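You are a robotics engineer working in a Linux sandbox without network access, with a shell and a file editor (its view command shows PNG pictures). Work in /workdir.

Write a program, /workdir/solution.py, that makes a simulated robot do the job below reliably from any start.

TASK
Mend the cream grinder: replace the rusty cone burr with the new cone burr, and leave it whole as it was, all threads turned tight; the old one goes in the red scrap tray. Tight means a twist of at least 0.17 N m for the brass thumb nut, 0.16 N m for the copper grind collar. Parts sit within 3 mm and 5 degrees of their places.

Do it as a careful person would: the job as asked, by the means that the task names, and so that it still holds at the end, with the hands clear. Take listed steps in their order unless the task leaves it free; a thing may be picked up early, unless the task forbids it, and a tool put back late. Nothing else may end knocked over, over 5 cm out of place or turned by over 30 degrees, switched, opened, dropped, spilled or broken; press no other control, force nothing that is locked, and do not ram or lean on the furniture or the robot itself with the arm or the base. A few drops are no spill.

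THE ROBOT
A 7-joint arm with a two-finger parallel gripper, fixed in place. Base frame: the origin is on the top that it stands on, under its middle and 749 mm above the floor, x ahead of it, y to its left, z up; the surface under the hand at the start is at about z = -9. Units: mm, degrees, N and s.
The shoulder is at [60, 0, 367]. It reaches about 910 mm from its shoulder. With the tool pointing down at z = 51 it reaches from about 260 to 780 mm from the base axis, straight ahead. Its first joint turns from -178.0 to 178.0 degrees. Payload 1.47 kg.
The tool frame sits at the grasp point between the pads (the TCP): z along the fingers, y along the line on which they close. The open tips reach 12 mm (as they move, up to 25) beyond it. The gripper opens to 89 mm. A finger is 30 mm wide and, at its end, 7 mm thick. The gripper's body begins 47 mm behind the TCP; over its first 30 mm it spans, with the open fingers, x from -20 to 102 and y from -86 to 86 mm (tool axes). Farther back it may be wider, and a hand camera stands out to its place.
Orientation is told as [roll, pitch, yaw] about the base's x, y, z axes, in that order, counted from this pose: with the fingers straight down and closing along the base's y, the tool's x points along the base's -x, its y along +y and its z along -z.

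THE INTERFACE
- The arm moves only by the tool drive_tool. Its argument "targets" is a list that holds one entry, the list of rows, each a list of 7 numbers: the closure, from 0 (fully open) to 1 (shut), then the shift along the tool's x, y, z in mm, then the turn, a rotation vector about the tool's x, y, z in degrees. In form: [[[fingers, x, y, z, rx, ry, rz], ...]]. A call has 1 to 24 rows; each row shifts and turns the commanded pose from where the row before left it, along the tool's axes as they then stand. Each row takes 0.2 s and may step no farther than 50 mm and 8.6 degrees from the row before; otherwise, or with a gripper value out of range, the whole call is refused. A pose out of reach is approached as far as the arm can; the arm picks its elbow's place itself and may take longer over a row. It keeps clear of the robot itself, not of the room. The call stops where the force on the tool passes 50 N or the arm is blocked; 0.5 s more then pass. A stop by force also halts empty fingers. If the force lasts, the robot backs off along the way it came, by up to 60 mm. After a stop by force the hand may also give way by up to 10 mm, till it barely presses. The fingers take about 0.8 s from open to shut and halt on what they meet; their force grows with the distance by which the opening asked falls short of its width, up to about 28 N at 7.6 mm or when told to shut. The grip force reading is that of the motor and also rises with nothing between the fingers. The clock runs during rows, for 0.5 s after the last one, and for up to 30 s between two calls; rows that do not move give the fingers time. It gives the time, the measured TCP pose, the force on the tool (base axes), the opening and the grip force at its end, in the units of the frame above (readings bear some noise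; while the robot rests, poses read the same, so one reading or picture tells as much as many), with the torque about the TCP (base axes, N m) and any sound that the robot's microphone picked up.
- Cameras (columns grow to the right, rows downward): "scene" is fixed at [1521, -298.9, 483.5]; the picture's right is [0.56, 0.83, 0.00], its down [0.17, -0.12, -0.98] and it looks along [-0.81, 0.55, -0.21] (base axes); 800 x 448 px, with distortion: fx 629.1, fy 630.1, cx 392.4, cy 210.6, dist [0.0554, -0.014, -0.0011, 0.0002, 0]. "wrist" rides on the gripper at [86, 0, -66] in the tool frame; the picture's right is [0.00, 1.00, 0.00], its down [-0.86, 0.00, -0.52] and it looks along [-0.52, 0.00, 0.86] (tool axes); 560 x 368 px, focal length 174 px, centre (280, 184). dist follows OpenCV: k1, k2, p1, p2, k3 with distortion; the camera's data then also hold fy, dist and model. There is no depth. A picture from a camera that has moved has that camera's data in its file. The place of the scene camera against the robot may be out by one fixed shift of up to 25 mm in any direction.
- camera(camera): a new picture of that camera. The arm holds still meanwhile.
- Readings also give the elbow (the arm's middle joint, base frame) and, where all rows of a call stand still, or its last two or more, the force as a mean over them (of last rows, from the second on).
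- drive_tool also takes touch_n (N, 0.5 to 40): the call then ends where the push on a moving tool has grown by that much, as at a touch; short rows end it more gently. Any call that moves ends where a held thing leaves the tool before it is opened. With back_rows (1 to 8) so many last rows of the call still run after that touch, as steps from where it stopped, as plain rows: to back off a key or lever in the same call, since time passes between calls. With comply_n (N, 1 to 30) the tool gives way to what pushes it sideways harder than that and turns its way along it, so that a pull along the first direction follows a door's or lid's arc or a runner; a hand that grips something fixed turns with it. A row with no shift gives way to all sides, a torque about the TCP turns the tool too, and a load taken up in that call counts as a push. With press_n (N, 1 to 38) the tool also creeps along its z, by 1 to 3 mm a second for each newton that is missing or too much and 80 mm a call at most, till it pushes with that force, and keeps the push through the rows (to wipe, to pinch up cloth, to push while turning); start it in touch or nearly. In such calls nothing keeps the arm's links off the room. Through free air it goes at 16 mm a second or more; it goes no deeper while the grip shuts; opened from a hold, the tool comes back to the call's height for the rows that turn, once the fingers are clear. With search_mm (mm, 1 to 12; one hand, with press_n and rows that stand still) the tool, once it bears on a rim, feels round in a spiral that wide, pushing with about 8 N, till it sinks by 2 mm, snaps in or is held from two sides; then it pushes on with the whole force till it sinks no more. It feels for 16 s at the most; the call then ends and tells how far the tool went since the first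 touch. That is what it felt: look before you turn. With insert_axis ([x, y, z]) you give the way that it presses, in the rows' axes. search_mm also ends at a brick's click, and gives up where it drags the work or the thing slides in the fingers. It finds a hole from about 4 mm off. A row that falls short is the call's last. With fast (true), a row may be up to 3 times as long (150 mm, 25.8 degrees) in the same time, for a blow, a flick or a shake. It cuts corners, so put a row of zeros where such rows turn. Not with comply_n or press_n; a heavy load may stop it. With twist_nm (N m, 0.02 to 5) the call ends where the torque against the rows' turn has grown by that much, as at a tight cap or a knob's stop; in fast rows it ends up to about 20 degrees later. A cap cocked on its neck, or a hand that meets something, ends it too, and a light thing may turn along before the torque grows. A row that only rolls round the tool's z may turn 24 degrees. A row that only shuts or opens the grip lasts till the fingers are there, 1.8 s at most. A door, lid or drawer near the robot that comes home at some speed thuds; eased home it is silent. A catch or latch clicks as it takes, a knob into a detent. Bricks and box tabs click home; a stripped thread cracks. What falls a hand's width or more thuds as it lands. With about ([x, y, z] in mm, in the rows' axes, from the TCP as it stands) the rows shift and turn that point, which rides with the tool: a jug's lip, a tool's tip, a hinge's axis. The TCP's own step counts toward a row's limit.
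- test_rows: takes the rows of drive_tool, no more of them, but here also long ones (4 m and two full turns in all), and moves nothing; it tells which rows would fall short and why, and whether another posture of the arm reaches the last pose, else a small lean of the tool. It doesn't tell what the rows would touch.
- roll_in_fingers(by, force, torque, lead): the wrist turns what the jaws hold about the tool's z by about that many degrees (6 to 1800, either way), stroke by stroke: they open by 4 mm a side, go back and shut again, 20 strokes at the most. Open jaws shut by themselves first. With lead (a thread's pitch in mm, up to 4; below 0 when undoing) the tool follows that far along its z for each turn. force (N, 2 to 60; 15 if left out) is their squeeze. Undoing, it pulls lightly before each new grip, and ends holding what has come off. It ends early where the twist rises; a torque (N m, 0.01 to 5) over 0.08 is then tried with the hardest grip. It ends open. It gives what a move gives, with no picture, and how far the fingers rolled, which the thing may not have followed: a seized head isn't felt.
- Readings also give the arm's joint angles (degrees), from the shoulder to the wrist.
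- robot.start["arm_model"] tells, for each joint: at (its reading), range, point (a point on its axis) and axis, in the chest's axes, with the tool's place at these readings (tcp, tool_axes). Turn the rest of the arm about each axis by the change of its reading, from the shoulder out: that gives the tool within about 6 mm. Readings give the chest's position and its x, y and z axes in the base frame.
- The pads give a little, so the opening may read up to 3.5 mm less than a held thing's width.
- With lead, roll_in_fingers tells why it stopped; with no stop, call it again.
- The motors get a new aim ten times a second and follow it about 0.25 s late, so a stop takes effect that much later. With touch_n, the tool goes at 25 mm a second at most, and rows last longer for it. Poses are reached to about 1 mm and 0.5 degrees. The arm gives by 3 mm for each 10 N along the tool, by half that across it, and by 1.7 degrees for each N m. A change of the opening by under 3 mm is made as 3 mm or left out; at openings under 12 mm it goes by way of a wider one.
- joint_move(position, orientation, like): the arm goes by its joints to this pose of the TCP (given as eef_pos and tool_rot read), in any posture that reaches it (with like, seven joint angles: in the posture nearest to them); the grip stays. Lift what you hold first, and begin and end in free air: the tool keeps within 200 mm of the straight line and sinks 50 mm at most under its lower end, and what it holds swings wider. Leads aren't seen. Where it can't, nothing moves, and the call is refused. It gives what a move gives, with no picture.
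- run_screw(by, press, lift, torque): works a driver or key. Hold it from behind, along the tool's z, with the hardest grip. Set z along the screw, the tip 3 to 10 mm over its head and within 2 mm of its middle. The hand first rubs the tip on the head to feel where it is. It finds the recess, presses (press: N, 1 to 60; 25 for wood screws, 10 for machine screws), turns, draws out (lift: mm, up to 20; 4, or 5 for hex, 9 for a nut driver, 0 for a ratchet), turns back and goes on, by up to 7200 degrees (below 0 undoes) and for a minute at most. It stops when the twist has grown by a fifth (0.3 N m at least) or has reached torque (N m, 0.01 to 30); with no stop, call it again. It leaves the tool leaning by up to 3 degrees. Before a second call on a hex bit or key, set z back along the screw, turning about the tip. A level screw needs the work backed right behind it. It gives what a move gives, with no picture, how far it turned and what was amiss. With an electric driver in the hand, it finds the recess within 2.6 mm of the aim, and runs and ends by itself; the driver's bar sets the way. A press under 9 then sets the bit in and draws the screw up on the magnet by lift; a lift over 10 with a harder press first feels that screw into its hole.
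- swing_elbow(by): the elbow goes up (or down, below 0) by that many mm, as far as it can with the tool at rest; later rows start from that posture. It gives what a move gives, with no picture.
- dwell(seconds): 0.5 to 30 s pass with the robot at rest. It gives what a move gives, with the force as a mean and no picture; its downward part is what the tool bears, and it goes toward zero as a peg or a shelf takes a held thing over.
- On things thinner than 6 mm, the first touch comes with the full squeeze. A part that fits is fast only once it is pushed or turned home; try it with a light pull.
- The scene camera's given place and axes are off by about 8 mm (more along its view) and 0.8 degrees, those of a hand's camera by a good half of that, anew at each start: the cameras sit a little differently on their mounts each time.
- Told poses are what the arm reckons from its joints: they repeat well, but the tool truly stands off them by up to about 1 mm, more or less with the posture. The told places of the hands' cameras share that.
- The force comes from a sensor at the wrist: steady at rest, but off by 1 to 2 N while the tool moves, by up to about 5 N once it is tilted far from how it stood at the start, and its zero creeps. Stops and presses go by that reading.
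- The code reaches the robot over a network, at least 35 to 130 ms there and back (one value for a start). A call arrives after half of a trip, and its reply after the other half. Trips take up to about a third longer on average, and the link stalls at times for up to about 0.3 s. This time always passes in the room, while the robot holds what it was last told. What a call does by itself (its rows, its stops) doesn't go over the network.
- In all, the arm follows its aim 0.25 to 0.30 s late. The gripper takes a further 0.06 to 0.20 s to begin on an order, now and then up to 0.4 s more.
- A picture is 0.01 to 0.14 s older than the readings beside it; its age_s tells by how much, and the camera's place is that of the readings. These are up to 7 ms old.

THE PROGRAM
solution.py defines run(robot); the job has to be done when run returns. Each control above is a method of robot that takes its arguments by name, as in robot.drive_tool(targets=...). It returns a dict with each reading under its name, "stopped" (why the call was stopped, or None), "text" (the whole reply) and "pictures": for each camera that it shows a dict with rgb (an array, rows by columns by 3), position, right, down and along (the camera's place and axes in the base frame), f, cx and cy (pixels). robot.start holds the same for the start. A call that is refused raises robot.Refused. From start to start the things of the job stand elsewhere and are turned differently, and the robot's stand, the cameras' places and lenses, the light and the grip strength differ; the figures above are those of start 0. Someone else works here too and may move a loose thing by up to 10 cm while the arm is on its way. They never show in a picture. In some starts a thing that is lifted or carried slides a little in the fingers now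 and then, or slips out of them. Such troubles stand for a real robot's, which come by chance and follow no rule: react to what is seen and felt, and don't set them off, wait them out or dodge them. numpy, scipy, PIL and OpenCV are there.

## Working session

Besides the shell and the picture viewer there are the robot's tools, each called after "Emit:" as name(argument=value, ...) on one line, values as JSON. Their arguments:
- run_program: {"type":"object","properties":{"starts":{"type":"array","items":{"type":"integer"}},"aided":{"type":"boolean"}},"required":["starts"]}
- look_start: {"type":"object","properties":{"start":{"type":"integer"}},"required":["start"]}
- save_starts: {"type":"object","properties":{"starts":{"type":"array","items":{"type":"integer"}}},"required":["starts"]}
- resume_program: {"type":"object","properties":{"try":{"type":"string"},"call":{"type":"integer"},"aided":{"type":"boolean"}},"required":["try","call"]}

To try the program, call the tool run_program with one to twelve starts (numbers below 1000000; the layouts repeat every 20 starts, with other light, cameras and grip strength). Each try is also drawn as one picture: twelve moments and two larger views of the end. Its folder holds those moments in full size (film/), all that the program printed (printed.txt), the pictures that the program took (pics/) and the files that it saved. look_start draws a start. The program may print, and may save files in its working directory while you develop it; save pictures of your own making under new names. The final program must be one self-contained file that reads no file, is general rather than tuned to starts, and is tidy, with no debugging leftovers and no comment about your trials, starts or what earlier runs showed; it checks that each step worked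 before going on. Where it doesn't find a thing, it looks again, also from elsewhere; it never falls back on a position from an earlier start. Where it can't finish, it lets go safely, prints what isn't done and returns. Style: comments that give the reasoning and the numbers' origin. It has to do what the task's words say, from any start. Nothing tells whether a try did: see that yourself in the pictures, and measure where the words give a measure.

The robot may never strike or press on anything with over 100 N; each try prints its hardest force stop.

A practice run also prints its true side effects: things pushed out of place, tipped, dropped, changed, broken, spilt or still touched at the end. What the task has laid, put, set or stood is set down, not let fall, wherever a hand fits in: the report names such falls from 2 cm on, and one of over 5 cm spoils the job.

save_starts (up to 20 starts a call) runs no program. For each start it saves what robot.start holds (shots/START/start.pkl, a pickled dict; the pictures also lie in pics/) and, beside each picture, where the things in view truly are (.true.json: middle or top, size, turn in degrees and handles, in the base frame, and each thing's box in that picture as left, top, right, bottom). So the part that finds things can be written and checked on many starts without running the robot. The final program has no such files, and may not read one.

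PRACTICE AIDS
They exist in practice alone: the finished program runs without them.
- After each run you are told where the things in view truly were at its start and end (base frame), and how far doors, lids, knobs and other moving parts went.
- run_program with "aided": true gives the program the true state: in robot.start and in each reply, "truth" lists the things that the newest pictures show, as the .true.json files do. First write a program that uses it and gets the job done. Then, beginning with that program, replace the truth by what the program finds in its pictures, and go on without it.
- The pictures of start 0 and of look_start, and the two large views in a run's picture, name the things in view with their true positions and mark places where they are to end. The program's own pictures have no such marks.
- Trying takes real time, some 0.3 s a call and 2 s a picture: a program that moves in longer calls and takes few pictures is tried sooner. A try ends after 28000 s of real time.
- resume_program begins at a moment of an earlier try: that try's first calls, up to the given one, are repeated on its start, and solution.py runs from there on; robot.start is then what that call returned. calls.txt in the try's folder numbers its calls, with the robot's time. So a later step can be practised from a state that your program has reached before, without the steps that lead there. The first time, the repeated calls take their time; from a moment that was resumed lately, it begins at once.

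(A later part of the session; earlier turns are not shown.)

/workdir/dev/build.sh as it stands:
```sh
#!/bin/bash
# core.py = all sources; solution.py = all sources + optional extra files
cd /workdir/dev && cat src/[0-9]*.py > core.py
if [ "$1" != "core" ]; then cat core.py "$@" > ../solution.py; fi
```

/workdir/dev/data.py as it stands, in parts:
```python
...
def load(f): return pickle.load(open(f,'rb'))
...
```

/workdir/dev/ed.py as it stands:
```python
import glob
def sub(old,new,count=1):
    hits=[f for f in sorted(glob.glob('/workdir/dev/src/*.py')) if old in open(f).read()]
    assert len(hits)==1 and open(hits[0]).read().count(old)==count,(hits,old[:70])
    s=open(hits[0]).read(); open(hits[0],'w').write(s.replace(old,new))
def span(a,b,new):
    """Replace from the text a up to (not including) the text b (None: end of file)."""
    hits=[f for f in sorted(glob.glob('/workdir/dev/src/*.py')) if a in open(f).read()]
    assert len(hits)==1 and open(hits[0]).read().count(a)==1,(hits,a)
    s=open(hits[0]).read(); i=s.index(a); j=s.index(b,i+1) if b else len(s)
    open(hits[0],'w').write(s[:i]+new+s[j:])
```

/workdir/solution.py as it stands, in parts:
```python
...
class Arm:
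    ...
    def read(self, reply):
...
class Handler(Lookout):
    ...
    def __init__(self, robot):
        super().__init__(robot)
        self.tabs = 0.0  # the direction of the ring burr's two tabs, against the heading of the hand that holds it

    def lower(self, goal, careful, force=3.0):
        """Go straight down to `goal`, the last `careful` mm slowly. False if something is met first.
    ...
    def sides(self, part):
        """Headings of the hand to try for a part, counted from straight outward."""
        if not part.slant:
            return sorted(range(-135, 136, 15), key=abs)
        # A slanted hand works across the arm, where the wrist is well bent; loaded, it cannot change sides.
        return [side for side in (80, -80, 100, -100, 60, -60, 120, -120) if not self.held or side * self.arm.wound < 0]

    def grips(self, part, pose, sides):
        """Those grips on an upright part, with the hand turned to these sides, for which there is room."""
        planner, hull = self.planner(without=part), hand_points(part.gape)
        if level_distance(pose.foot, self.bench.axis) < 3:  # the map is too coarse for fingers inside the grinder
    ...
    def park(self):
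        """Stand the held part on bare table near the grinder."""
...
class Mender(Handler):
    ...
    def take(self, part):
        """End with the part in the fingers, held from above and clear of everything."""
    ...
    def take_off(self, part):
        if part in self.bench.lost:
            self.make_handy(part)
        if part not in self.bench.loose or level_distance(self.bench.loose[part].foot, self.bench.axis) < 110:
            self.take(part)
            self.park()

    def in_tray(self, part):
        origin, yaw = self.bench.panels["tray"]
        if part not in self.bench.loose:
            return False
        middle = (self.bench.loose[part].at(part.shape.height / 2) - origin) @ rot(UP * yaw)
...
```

Emit:
run_program(starts=[100,101,102,103,104,105,106,107,108,109,110,111])

```text
start 100: the program ran to its end; ended at 808 s after 406 calls; force stops 0; side effects: none; picture: runs/046_start100/film.png
truly, at the start (base frame, mm): cream grinder middle [425.0, 297.0, 87.0], turned 13.0 degrees; new cone burr middle [512.0, 444.0, 8.0], turned -77.0 degrees; dosing hopper middle [421.0, 316.0, 187.0], turned 13.0 degrees; bellows middle [421.0, 316.0, 222.0], turned 13.0 degrees; bellows lid middle [421.0, 316.0, 251.0], turned 13.0 degrees; copper grind collar middle [421.0, 316.0, 156.0], turned 13.0 degrees; red scrap tray top [134.0, 395.0, 0.0], turned 29.0 degrees
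truly, at the end (base frame, mm): cream grinder middle [426.0, 297.0, 87.0], turned 13.0 degrees; dosing hopper middle [421.0, 316.0, 187.0], turned 13.0 degrees; bellows middle [421.0, 316.0, 222.0], turned 13.0 degrees; bellows lid middle [421.0, 316.0, 251.0], turned 13.0 degrees; copper grind collar middle [421.0, 316.0, 156.0], turned 56.0 degrees; rusty cone burr middle [132.0, 397.0, 15.0], turned 58.0 degrees; red scrap tray top [134.0, 395.0, 0.0], turned 29.0 degrees; spare part card middle [604.0, 428.0, 8.0], turned 7.0 degrees
The grinder is mended.

start 101: the program ran to its end; ended at 930 s after 473 calls; force stops 0; side effects: none; picture: runs/046_start101/film.png
truly, at the start (base frame, mm): cream grinder middle [428.0, 367.0, 82.0], turned 14.0 degrees; new cone burr middle [686.0, 389.0, 4.0], turned -103.0 degrees; dosing hopper middle [423.0, 386.0, 182.0], turned 14.0 degrees; bellows middle [423.0, 386.0, 218.0], turned 14.0 degrees; bellows lid middle [423.0, 386.0, 246.0], turned 14.0 degrees; copper grind collar middle [423.0, 386.0, 152.0], turned 14.0 degrees; red scrap tray top [189.0, 397.0, -5.0], turned 32.0 degrees
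truly, at the end (base frame, mm): cream grinder middle [428.0, 367.0, 82.0], turned 14.0 degrees; dosing hopper middle [424.0, 385.0, 182.0], turned 19.0 degrees; bellows middle [424.0, 385.0, 218.0], turned 18.0 degrees; bellows lid middle [424.0, 385.0, 246.0], turned 18.0 degrees; copper grind collar middle [423.0, 386.0, 152.0], turned 60.0 degrees; rusty cone burr middle [188.0, 398.0, 10.0], turned 40.0 degrees; red scrap tray top [189.0, 397.0, -5.0], turned 32.0 degrees; spare part card middle [604.0, 425.0, 3.0], turned -22.0 degrees
Trying again: the new cone burr slipped out of the fingers.
The grinder is mended.

start 102: the program ran to its end; ended at 754 s after 359 calls; force stops 0; side effects: none; picture: runs/046_start102/film.png
truly, at the start (base frame, mm): cream grinder middle [375.0, -252.0, 82.0], turned -127.0 degrees; new cone burr middle [189.0, -372.0, 18.0], turned -79.0 degrees; dosing hopper middle [391.0, -263.0, 182.0], turned -127.0 degrees; bellows middle [391.0, -263.0, 217.0], turned -127.0 degrees; bellows lid middle [391.0, -263.0, 246.0], turned -127.0 degrees; copper grind collar middle [391.0, -263.0, 151.0], turned -127.0 degrees; red scrap tray top [692.0, -188.0, -5.0], turned -145.0 degrees
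truly, at the end (base frame, mm): cream grinder middle [375.0, -252.0, 82.0], turned -127.0 degrees; dosing hopper middle [390.0, -263.0, 182.0], turned -87.0 degrees; bellows middle [390.0, -263.0, 217.0], turned -87.0 degrees; bellows lid middle [390.0, -263.0, 246.0], turned -87.0 degrees; copper grind collar middle [391.0, -263.0, 151.0], turned -83.0 degrees; rusty cone burr middle [693.0, -191.0, 10.0], turned -105.0 degrees; red scrap tray top [692.0, -188.0, -5.0], turned -145.0 degrees; spare part card middle [219.0, -364.0, 3.0], turned -164.0 degrees
The grinder is mended.

start 103: the program ran to its end; ended at 746 s after 356 calls; force stops 0; side effects: none; picture: runs/046_start103/film.png
truly, at the start (base frame, mm): cream grinder middle [392.0, 446.0, 90.0], turned 22.0 degrees; new cone burr middle [562.0, 369.0, 26.0], turned 63.0 degrees; dosing hopper middle [385.0, 464.0, 189.0], turned 22.0 degrees; bellows middle [385.0, 464.0, 225.0], turned 22.0 degrees; bellows lid middle [385.0, 464.0, 253.0], turned 22.0 degrees; copper grind collar middle [385.0, 464.0, 159.0], turned 22.0 degrees; red scrap tray top [158.0, 438.0, 3.0], turned 13.0 degrees
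truly, at the end (base frame, mm): cream grinder middle [392.0, 446.0, 90.0], turned 22.0 degrees; dosing hopper middle [385.0, 465.0, 189.0], turned 22.0 degrees; bellows middle [385.0, 465.0, 225.0], turned 22.0 degrees; bellows lid middle [385.0, 465.0, 253.0], turned 22.0 degrees; copper grind collar middle [385.0, 464.0, 159.0], turned 65.0 degrees; rusty cone burr middle [156.0, 440.0, 18.0], turned 45.0 degrees; red scrap tray top [158.0, 438.0, 3.0], turned 13.0 degrees; red t-shirt middle [344.0, 668.0, 20.0], its own corners (two of the hem, then the upper outer ends) [[369.0, 618.0, 2.0], [338.0, 672.0, 0.0], [404.0, 703.0, 0.0], [230.0, 620.0, 0.0]], the middle of its top edge [307.0, 712.0, 0.0], 22% lying open
The grinder is mended.

start 104: the program ran to its end; ended at 837 s after 414 calls; force stops 0; side effects: none; picture: runs/046_start104/film.png
truly, at the start (base frame, mm): cream grinder middle [483.0, 195.0, 89.0], turned -38.0 degrees; new cone burr middle [710.0, 272.0, 25.0], turned -136.0 degrees; dosing hopper middle [495.0, 210.0, 188.0], turned -38.0 degrees; bellows middle [495.0, 210.0, 224.0], turned -38.0 degrees; bellows lid middle [495.0, 210.0, 252.0], turned -38.0 degrees; copper grind collar middle [495.0, 210.0, 158.0], turned -38.0 degrees; red scrap tray top [271.0, 275.0, 2.0], turned -10.0 degrees; blue napkin middle [176.0, 589.0, 15.0], its own corners [[85.0, 508.0, -2.0], [175.0, 481.0, -2.0], [204.0, 688.0, -2.0], [103.0, 583.0, 22.0]], 25% lying open; red scrap tray middle [271.0, 275.0, 10.0], turned -10.0 degrees
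truly, at the end (base frame, mm): cream grinder middle [483.0, 195.0, 89.0], turned -38.0 degrees; dosing hopper middle [495.0, 210.0, 188.0], turned -40.0 degrees; bellows middle [495.0, 210.0, 224.0], turned -40.0 degrees; bellows lid middle [495.0, 210.0, 252.0], turned -40.0 degrees; copper grind collar middle [495.0, 210.0, 158.0], turned 6.0 degrees; rusty cone burr middle [269.0, 277.0, 17.0], turned -14.0 degrees; red scrap tray top [271.0, 275.0, 2.0], turned -10.0 degrees; spare part card middle [712.0, 232.0, 10.0], turned -8.0 degrees
Trying again: the new cone burr slipped out of the fingers.
The grinder is mended.

start 105: the program ran to its end; ended at 820 s after 418 calls; force stops 0; side effects: none; picture: runs/046_start105/film.png
truly, at the start (base frame, mm): cream grinder middle [438.0, 169.0, 81.0], turned -103.0 degrees; new cone burr middle [305.0, 20.0, 17.0], turned 177.0 degrees; dosing hopper middle [456.0, 165.0, 181.0], turned -103.0 degrees; bellows middle [456.0, 165.0, 217.0], turned -103.0 degrees; bellows lid middle [456.0, 165.0, 245.0], turned -103.0 degrees; copper grind collar middle [456.0, 165.0, 150.0], turned -103.0 degrees
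truly, at the end (base frame, mm): cream grinder middle [438.0, 169.0, 81.0], turned -103.0 degrees; dosing hopper middle [456.0, 165.0, 181.0], turned -102.0 degrees; bellows middle [456.0, 165.0, 217.0], turned -102.0 degrees; bellows lid middle [456.0, 165.0, 245.0], turned -102.0 degrees; copper grind collar middle [456.0, 165.0, 150.0], turned -56.0 degrees; rusty cone burr middle [706.0, 57.0, 9.0], turned -119.0 degrees; red scrap tray top [706.0, 56.0, -6.0], turned 153.0 degrees
truly, parts that move: brown cake box lid turns from 90 (shut) to 0 (open) degrees: 0 at the start, 0 to 0 on the way, 0 at the end; brown cake box back wall turns from 90 (shut) to 0 (open) degrees: -0 at the start, -0 to -0 on the way, -0 at the end; brown cake box right lid wing turns from 90 (shut) to 0 (open) degrees: 0 at the start, 0 to 0 on the way, 0 at the end
The grinder is mended.

start 106: the program ran to its end; ended at 798 s after 415 calls; force stops 0; side effects: none; picture: runs/046_start106/film.png
truly, at the start (base frame, mm): cream grinder middle [219.0, 420.0, 84.0], turned -144.0 degrees; new cone burr middle [231.0, 113.0, 20.0], turned 130.0 degrees; dosing hopper middle [230.0, 404.0, 184.0], turned -144.0 degrees; bellows middle [230.0, 404.0, 219.0], turned -144.0 degrees; bellows lid middle [230.0, 404.0, 248.0], turned -144.0 degrees; copper grind collar middle [230.0, 404.0, 153.0], turned -144.0 degrees; red scrap tray top [438.0, 524.0, -3.0], turned -128.0 degrees
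truly, at the end (base frame, mm): cream grinder middle [219.0, 420.0, 84.0], turned -144.0 degrees; dosing hopper middle [230.0, 405.0, 184.0], turned -145.0 degrees; bellows middle [230.0, 405.0, 219.0], turned -145.0 degrees; bellows lid middle [230.0, 405.0, 248.0], turned -145.0 degrees; copper grind collar middle [231.0, 405.0, 153.0], turned -94.0 degrees; rusty cone burr middle [439.0, 525.0, 12.0], turned -154.0 degrees; red scrap tray top [438.0, 524.0, -3.0], turned -128.0 degrees
truly, parts that move: brown cake box right lid wing turns from 90 (shut) to 0 (open) degrees: 0 at the start, 0 to 0 on the way, 0 at the end; brown cake box right back ear turns from 90 (shut) to 0 (open) degrees: 0 at the start, 0 to 0 on the way, 0 at the end; brown cake box right side turns from 90 (shut) to 0 (open) degrees: 0 at the start, 0 to 0 on the way, 0 at the end
The grinder is mended.

start 107: the program ran to its end; ended at 754 s after 387 calls; force stops 0; side effects: none; picture: runs/046_start107/film.png
truly, at the start (base frame, mm): cream grinder middle [561.0, 200.0, 86.0], turned -42.0 degrees; new cone burr middle [802.0, 180.0, 22.0], turned -147.0 degrees; dosing hopper middle [574.0, 214.0, 186.0], turned -42.0 degrees; bellows middle [574.0, 214.0, 221.0], turned -42.0 degrees; bellows lid middle [574.0, 214.0, 250.0], turned -42.0 degrees; copper grind collar middle [574.0, 214.0, 155.0], turned -42.0 degrees; red scrap tray top [340.0, 355.0, -1.0], turned 1.0 degrees
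truly, at the end (base frame, mm): cream grinder middle [561.0, 200.0, 86.0], turned -42.0 degrees; dosing hopper middle [575.0, 213.0, 186.0], turned -43.0 degrees; bellows middle [575.0, 213.0, 221.0], turned -43.0 degrees; bellows lid middle [575.0, 213.0, 250.0], turned -43.0 degrees; copper grind collar middle [574.0, 214.0, 155.0], turned 2.0 degrees; rusty cone burr middle [340.0, 356.0, 14.0], turned -15.0 degrees; red scrap tray top [340.0, 355.0, -1.0], turned 1.0 degrees; spare part card middle [767.0, 219.0, 7.0], turned -12.0 degrees
The grinder is mended.

start 108: the program ran to its end; ended at 798 s after 383 calls; force stops 0; side effects: none; picture: runs/046_start108/film.png
truly, at the start (base frame, mm): cream grinder middle [584.0, -44.0, 84.0], turned -45.0 degrees; new cone burr middle [806.0, -161.0, 13.0], turned -106.0 degrees; dosing hopper middle [597.0, -31.0, 184.0], turned -45.0 degrees; bellows middle [597.0, -31.0, 219.0], turned -45.0 degrees; bellows lid middle [597.0, -31.0, 248.0], turned -45.0 degrees; copper grind collar middle [597.0, -31.0, 153.0], turned -45.0 degrees; red scrap tray top [433.0, 145.0, -3.0], turned -35.0 degrees; red scrap tray middle [433.0, 145.0, 6.0], turned -35.0 degrees; blue napkin middle [506.0, 448.0, 10.0], its own corners [[385.0, 426.0, -6.0], [448.0, 356.0, -6.0], [580.0, 519.0, -6.0], [440.0, 480.0, 18.0]], 25% lying open
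truly, at the end (base frame, mm): cream grinder middle [584.0, -44.0, 84.0], turned -45.0 degrees; dosing hopper middle [597.0, -31.0, 184.0], turned -46.0 degrees; bellows middle [597.0, -31.0, 219.0], turned -46.0 degrees; bellows lid middle [597.0, -31.0, 248.0], turned -46.0 degrees; copper grind collar middle [597.0, -30.0, 153.0], turned 28.0 degrees; rusty cone burr middle [433.0, 145.0, 12.0], turned -15.0 degrees; red scrap tray top [433.0, 145.0, -3.0], turned -35.0 degrees; spare part card middle [769.0, -104.0, 5.0], turned -43.0 degrees
The grinder is mended.

start 109: the program ran to its end; ended at 759 s after 388 calls; force stops 0; side effects: none; picture: runs/046_start109/film.png
truly, at the start (base frame, mm): cream grinder middle [513.0, 208.0, 86.0], turned -25.0 degrees; new cone burr middle [736.0, 237.0, 22.0], turned 73.0 degrees; dosing hopper middle [521.0, 225.0, 186.0], turned -25.0 degrees; bellows middle [521.0, 225.0, 222.0], turned -25.0 degrees; bellows lid middle [521.0, 225.0, 250.0], turned -25.0 degrees; copper grind collar middle [521.0, 225.0, 156.0], turned -25.0 degrees; red scrap tray top [328.0, 311.0, -1.0], turned -2.0 degrees; red scrap tray middle [328.0, 311.0, 8.0], turned -2.0 degrees
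truly, at the end (base frame, mm): cream grinder middle [512.0, 208.0, 86.0], turned -25.0 degrees; dosing hopper middle [521.0, 226.0, 186.0], turned -25.0 degrees; bellows middle [521.0, 226.0, 222.0], turned -25.0 degrees; bellows lid middle [521.0, 226.0, 250.0], turned -25.0 degrees; copper grind collar middle [521.0, 225.0, 156.0], turned 20.0 degrees; rusty cone burr middle [329.0, 311.0, 14.0], turned -2.0 degrees; red scrap tray top [328.0, 311.0, -1.0], turned -2.0 degrees; red scrap tray middle [328.0, 311.0, 8.0], turned -2.0 degrees
The grinder is mended.

start 110: the program ran to its end; ended at 783 s after 390 calls; force stops 0; side effects: none; picture: runs/046_start110/film.png
truly, at the start (base frame, mm): cream grinder middle [465.0, 227.0, 85.0], turned -38.0 degrees; new cone burr middle [741.0, 162.0, 6.0], turned 13.0 degrees; dosing hopper middle [477.0, 242.0, 185.0], turned -38.0 degrees; bellows middle [477.0, 242.0, 220.0], turned -38.0 degrees; bellows lid middle [477.0, 242.0, 249.0], turned -38.0 degrees; copper grind collar middle [477.0, 242.0, 154.0], turned -38.0 degrees; red scrap tray top [278.0, 260.0, -2.0], turned -23.0 degrees; red scrap tray middle [278.0, 260.0, 7.0], turned -23.0 degrees; blue napkin middle [175.0, 571.0, 11.0], its own corners [[85.0, 489.0, -5.0], [175.0, 462.0, -5.0], [202.0, 670.0, -5.0], [102.0, 564.0, 19.0]], 25% lying open
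truly, at the end (base frame, mm): cream grinder middle [465.0, 227.0, 85.0], turned -38.0 degrees; dosing hopper middle [477.0, 243.0, 185.0], turned -38.0 degrees; bellows middle [477.0, 243.0, 220.0], turned -38.0 degrees; bellows lid middle [477.0, 243.0, 249.0], turned -38.0 degrees; copper grind collar middle [477.0, 242.0, 154.0], turned 6.0 degrees; rusty cone burr middle [277.0, 259.0, 13.0], turned -18.0 degrees; red scrap tray top [278.0, 260.0, -2.0], turned -23.0 degrees; red scrap tray middle [278.0, 260.0, 7.0], turned -23.0 degrees
The grinder is mended.

start 111: the program ran to its end; ended at 858 s after 436 calls; force stops 0; side effects: none; picture: runs/046_start111/film.png
truly, at the start (base frame, mm): cream grinder middle [379.0, 299.0, 90.0], turned -3.0 degrees; new cone burr middle [693.0, 353.0, 12.0], turned -13.0 degrees; dosing hopper middle [380.0, 318.0, 190.0], turned -3.0 degrees; bellows middle [380.0, 318.0, 226.0], turned -3.0 degrees; bellows lid middle [380.0, 318.0, 254.0], turned -3.0 degrees; copper grind collar middle [380.0, 318.0, 160.0], turned -3.0 degrees; red scrap tray top [153.0, 356.0, 3.0], turned -35.0 degrees
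truly, at the end (base frame, mm): cream grinder middle [379.0, 299.0, 90.0], turned -3.0 degrees; dosing hopper middle [379.0, 319.0, 190.0], turned -3.0 degrees; bellows middle [379.0, 319.0, 226.0], turned -3.0 degrees; bellows lid middle [379.0, 319.0, 254.0], turned -3.0 degrees; copper grind collar middle [380.0, 318.0, 160.0], turned 45.0 degrees; rusty cone burr middle [152.0, 358.0, 18.0], turned 28.0 degrees; red scrap tray top [153.0, 356.0, 3.0], turned -35.0 degrees
The grinder is mended.
```

View /workdir/runs/046_start102/film.png

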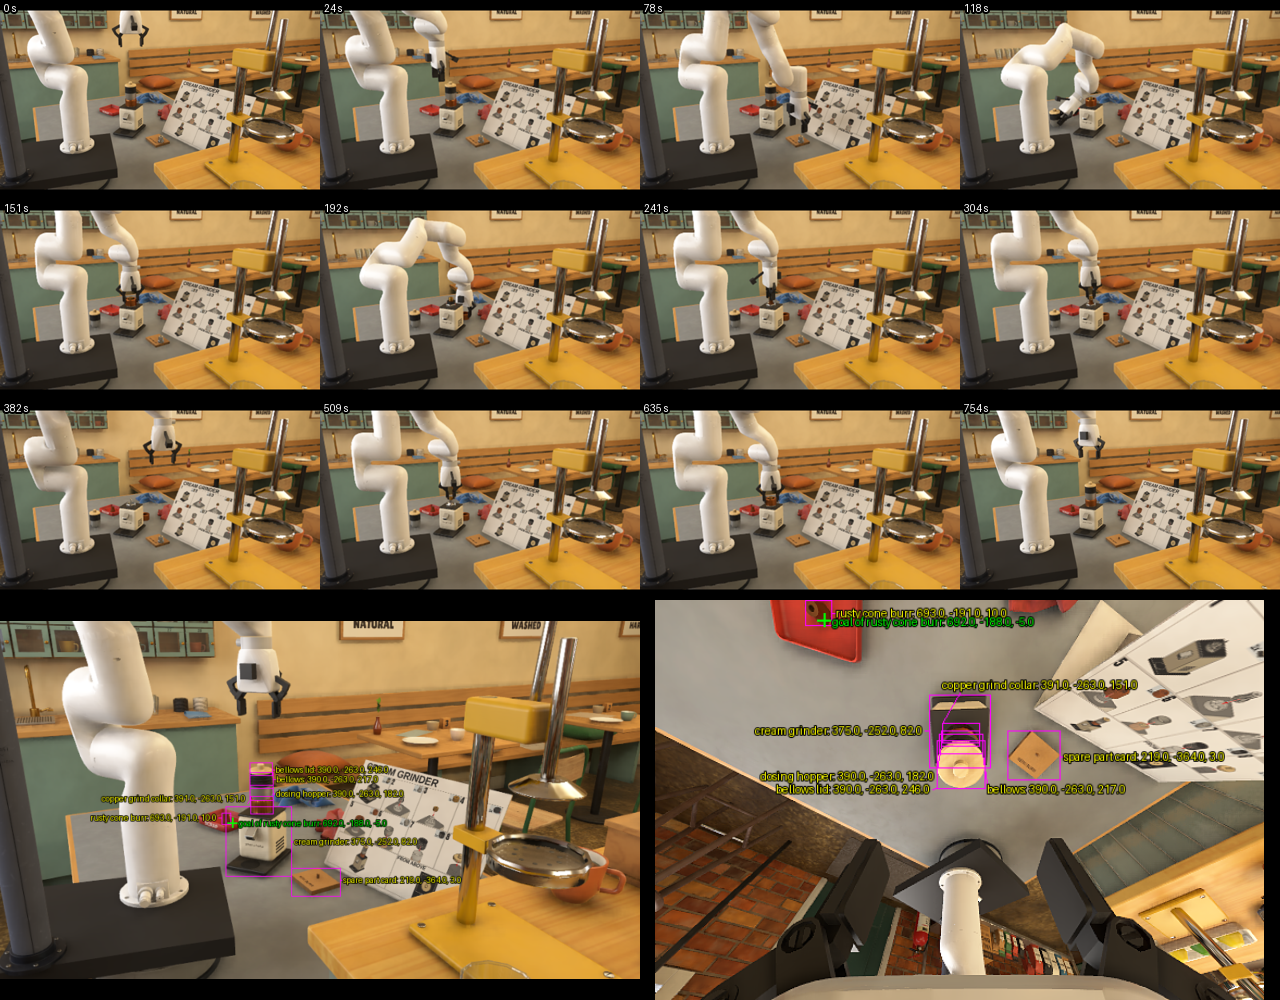

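```bash
cd /workdir; head -c 1500 runs/046_start102/calls.txt; ls runs/046_start102/pics | head -100 | tr '\n' ' '; python3 - <<'E'
import json,glob,numpy as np
for s in (101,102):
  print(s)
  for f in sorted(glob.glob(f'/workdir/runs/046_start{s}/pics/*wrist.json')):
    d=json.load(open(f)); r=np.array(d['right']); a=np.array(d['along']); dn=np.array(d['down'])
    x=-0.86*dn-0.52*a; z=-0.52*dn+0.86*a
    if abs(z[2])<0.75:
        p=np.array(d['position'])-86*x+66*z
        h=np.degrees(np.arctan2(x[1],x[0])); az=np.degrees(np.arctan2(p[1],p[0]-60))
        print(f[-16:],p.round(),round(h),round(h-az))
E
```

```text
1 1.9 s joint_move
2 2.0 s camera
3 4.0 s drive_tool
4 4.1 s camera
5 6.2 s drive_tool
6 6.2 s camera
7 11.2 s drive_tool
8 15.0 s drive_tool
9 15.8 s drive_tool
10 17.4 s drive_tool
11 17.5 s camera
12 21.0 s drive_tool
13 21.1 s camera
14 24.5 s drive_tool
15 24.6 s camera
16 28.1 s drive_tool
17 28.1 s camera
18 31.0 s test_rows
19 33.6 s drive_tool
20 33.7 s camera
21 33.9 s test_rows
22 37.8 s drive_tool
23 37.9 s camera
24 38.1 s test_rows
25 41.9 s drive_tool
26 42.0 s camera
27 71.9 s test_rows
28 73.3 s drive_tool
29 73.4 s camera
30 73.7 s test_rows
31 77.5 s drive_tool
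32 77.6 s camera
33 77.9 s test_rows
34 81.7 s drive_tool
35 81.8 s camera
36 90.1 s drive_tool
37 95.0 s joint_move
38 95.2 s test_rows
39 96.6 s drive_tool
40 96.7 s camera
41 101.5 s drive_tool
42 103.0 s drive_tool
43 104.8 s drive_tool
44 106.5 s drive_tool
45 106.9 s test_rows
46 112.3 s drive_tool
47 113.7 s drive_tool
48 113.8 s camera
49 114.0 s test_rows
50 116.8 s drive_tool
51 118.5 s drive_tool
52 120.1 s drive_tool
53 122.1 s drive_tool
54 124.2 s drive_tool
55 126.8 s drive_tool
56 132.6 s joint_move
57 132.7 s test_rows
58 134.5 s drive_tool
59 134.6 s camera
60 136.6 s drive_tool
61 138.0 s drive_tool
62 140.0 s drive_tool
63 143.1 s drive_tool
64 144.4 s drive_tool
65 146.0 s drive_tool
66 149.2 s drive_tool
67 151.0 s drive_tool
68 154.1 s drive_tool
69 155.5 s drive_tool
70 157.3 s drive_tool
71 160.5 s drive_tool
72 162.3 s drive_tool
73 165.3 s drive_tool
74 166.8 s drive_tool
7000_scene.json 000_scene.png 000_wrist.json 000_wrist.png 002_wrist.json 002_wrist.png 004_wrist.json 004_wrist.png 007_wrist.json 007_wrist.png 014_wrist.json 014_wrist.png 016_wrist.json 016_wrist.png 019_wrist.json 019_wrist.png 021_wrist.json 021_wrist.png 025_wrist.json 025_wrist.png 029_wrist.json 029_wrist.png 032_wrist.json 032_wrist.png 036_wrist.json 036_wrist.png 040_wrist.json 040_wrist.png 043_wrist.json 043_wrist.png 050_wrist.json 050_wrist.png 060_wrist.json 060_wrist.png 074_wrist.json 074_wrist.png 104_wrist.json 104_wrist.png 114_wrist.json 114_wrist.png 123_wrist.json 123_wrist.png 134_wrist.json 134_wrist.png 185_wrist.json 185_wrist.png 195_wrist.json 195_wrist.png 202_wrist.json 202_wrist.png 212_wrist.json 212_wrist.png 215_wrist.json 215_wrist.png 218_wrist.json 218_wrist.png 224_wrist.json 224_wrist.png 231_wrist.json 231_wrist.png 239_wrist.json 239_wrist.png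 242_wrist.json 242_wrist.png 251_wrist.json 251_wrist.png 307_wrist.json 307_wrist.png 310_wrist.json 310_wrist.png 317_wrist.json 317_wrist.png 325_wrist.json 325_wrist.png 328_wrist.json 328_wrist.png 335_wrist.json 335_wrist.png 368_wrist.json 368_wrist.png 373_wrist.json 373_wrist.png 381_wrist.json 381_wrist.png 387_wrist.json 387_wrist.png 392_wrist.json 392_wrist.png 395_wrist.json 395_wrist.png 398_wrist.json 398_wrist.png 402_wrist.json 402_wrist.png 101
s/105_wrist.json [436. 369. 294.] 126 82
s/114_wrist.json [231. 156.  65.] 134 92
s/492_wrist.json [289. 283. 127.] 134 83
s/499_wrist.json [362. 250. 236.] 127 87
s/505_wrist.json [436. 369. 301.] 127 82
102
s/050_wrist.json [ 375. -277.  293.] 41 83
s/060_wrist.json [629. -98.  64.] 110 120
s/373_wrist.json [482. -55. 124.] -90 -83
s/381_wrist.json [ 538. -263.  234.] -119 -90
s/387_wrist.json [ 399. -244.  300.] -119 -83
```

```bash
cd /workdir/dev; cp ../solution.py final_046.py; python3 - <<'E'
from ed import *
sub('''against the heading of the hand that holds it
''','''against the heading of the hand that holds it
        self.way_back = (0, 0)  # the sides from which the slanted hand parked the pile, and took it off
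''')
sub('''        # A slanted hand works across the arm, where the wrist is well bent; loaded, it cannot change sides.
        return [side for side in (80, -80, 100, -100, 60, -60, 120, -120) if not self.held or side * self.arm.wound < 0]
''','''        # A slanted hand works across the arm, where the wrist is well bent; loaded, it cannot change sides.
        # It goes back the way it came if it can, which leaves the pile turned as it was.
        before = self.way_back[bool(self.held)]
        sides = sorted((80, -80, 100, -100, 60, -60, 120, -120), key=lambda side: abs(side - before) > 10)
        return [side for side in sides if not self.held or side * self.arm.wound < 0]
''')
sub('''            self.take(part)
            self.park()

    def in_tray''','''            self.take(part)
            taken_from = -self.arm.wound
            self.park()
            if part.slant:
                self.way_back = (-self.arm.wound, taken_from)

    def in_tray''')
E
cat x_drop.py x_droppile.py x_pile.py
```

```text
_follow = Lookout.follow; _D = {}
def _drop_follow(self, way):
    if 'rng' not in _D:
        _D['rng'] = r = np.random.default_rng(int(abs(sum(self.robot.start['eef_pos']))*10) + SEED); _D['n'] = {p: int(r.integers(0, k)) for p, k in DROPS.items()}
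    if self.held in _D['n'] and np.linalg.norm(way[-1][0] - self.arm.p) > 150:
        _D['n'][self.held] -= 1
        if _D['n'][self.held] == -1:
            arm, r = self.arm, _D['rng']; k = int(r.integers(1, len(way)))
            part = way[:k] + [(way[k-1][0] + r.uniform() * (way[k][0] - way[k-1][0]), way[k][1])]
            arm.through(part, pace=20); arm.set_opening(arm.opening + 7); arm.move(arm.aim + 30 * unit(at_height(way[-1][0] - arm.aim + 1e-3, 0)), pace=20); arm.fingers(0); self.look()
            print('DROP', self.held.name, arm.p, arm.opening, [(k.name, _S['truth'][k.name]['centre'], _S['truth'][k.name]['tilt']) for k in self.held.pieces or [self.held]])
            arm.stopped = 'left the tool'; self.check_hold()
    return _follow(self, way)
Lookout.follow = _drop_follow

SEED = 0; DROPS = {PILE: 2}
def _only(name):
    fn = getattr(Mender, name)
    setattr(Mender, name, lambda self, part: fn(self, part) if part in (PILE, *PILE.pieces) else None)
for _n in ('take_off', 'fit', 'scrap', 'check_scrap', 'fetch'): _only(_n)

def _mend(self):
    self.survey()
    try:
        for i in range(8):
            self.take_off(PILE); self.fit(PILE)
    except Trouble as e:
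        print(i, e); self.arm.drive([np.zeros(6)]*5); self.look(); self.robot.camera(camera='scene'); print(self.arm.p, self.arm.opening, [(k, v['centre'], v['tilt']) for k, v in _S['truth'].items() if k in ('bellows','bellows lid','dosing hopper')])
    return []
Mender.mend = _mend
```

```bash
cd /workdir/dev; sed -e 's/^            arm.through(part, pace=20); arm.set_opening/            if r.uniform() < 0.3:\n                arm.through(part, pace=20); arm.thud = True; print("THUD", arm.p); self.check_hold()\n            arm.through(part, pace=20); arm.set_opening/' x_drop.py > x_drop2.py; sed 's/SEED = 0/SEED = 5/' x_droppile.py > x_droppile2.py; ./build.sh trace.py x_drop2.py x_droppile2.py; python3 -c "import ast;ast.parse(open('../solution.py').read())"
```

```text
(no output)
```

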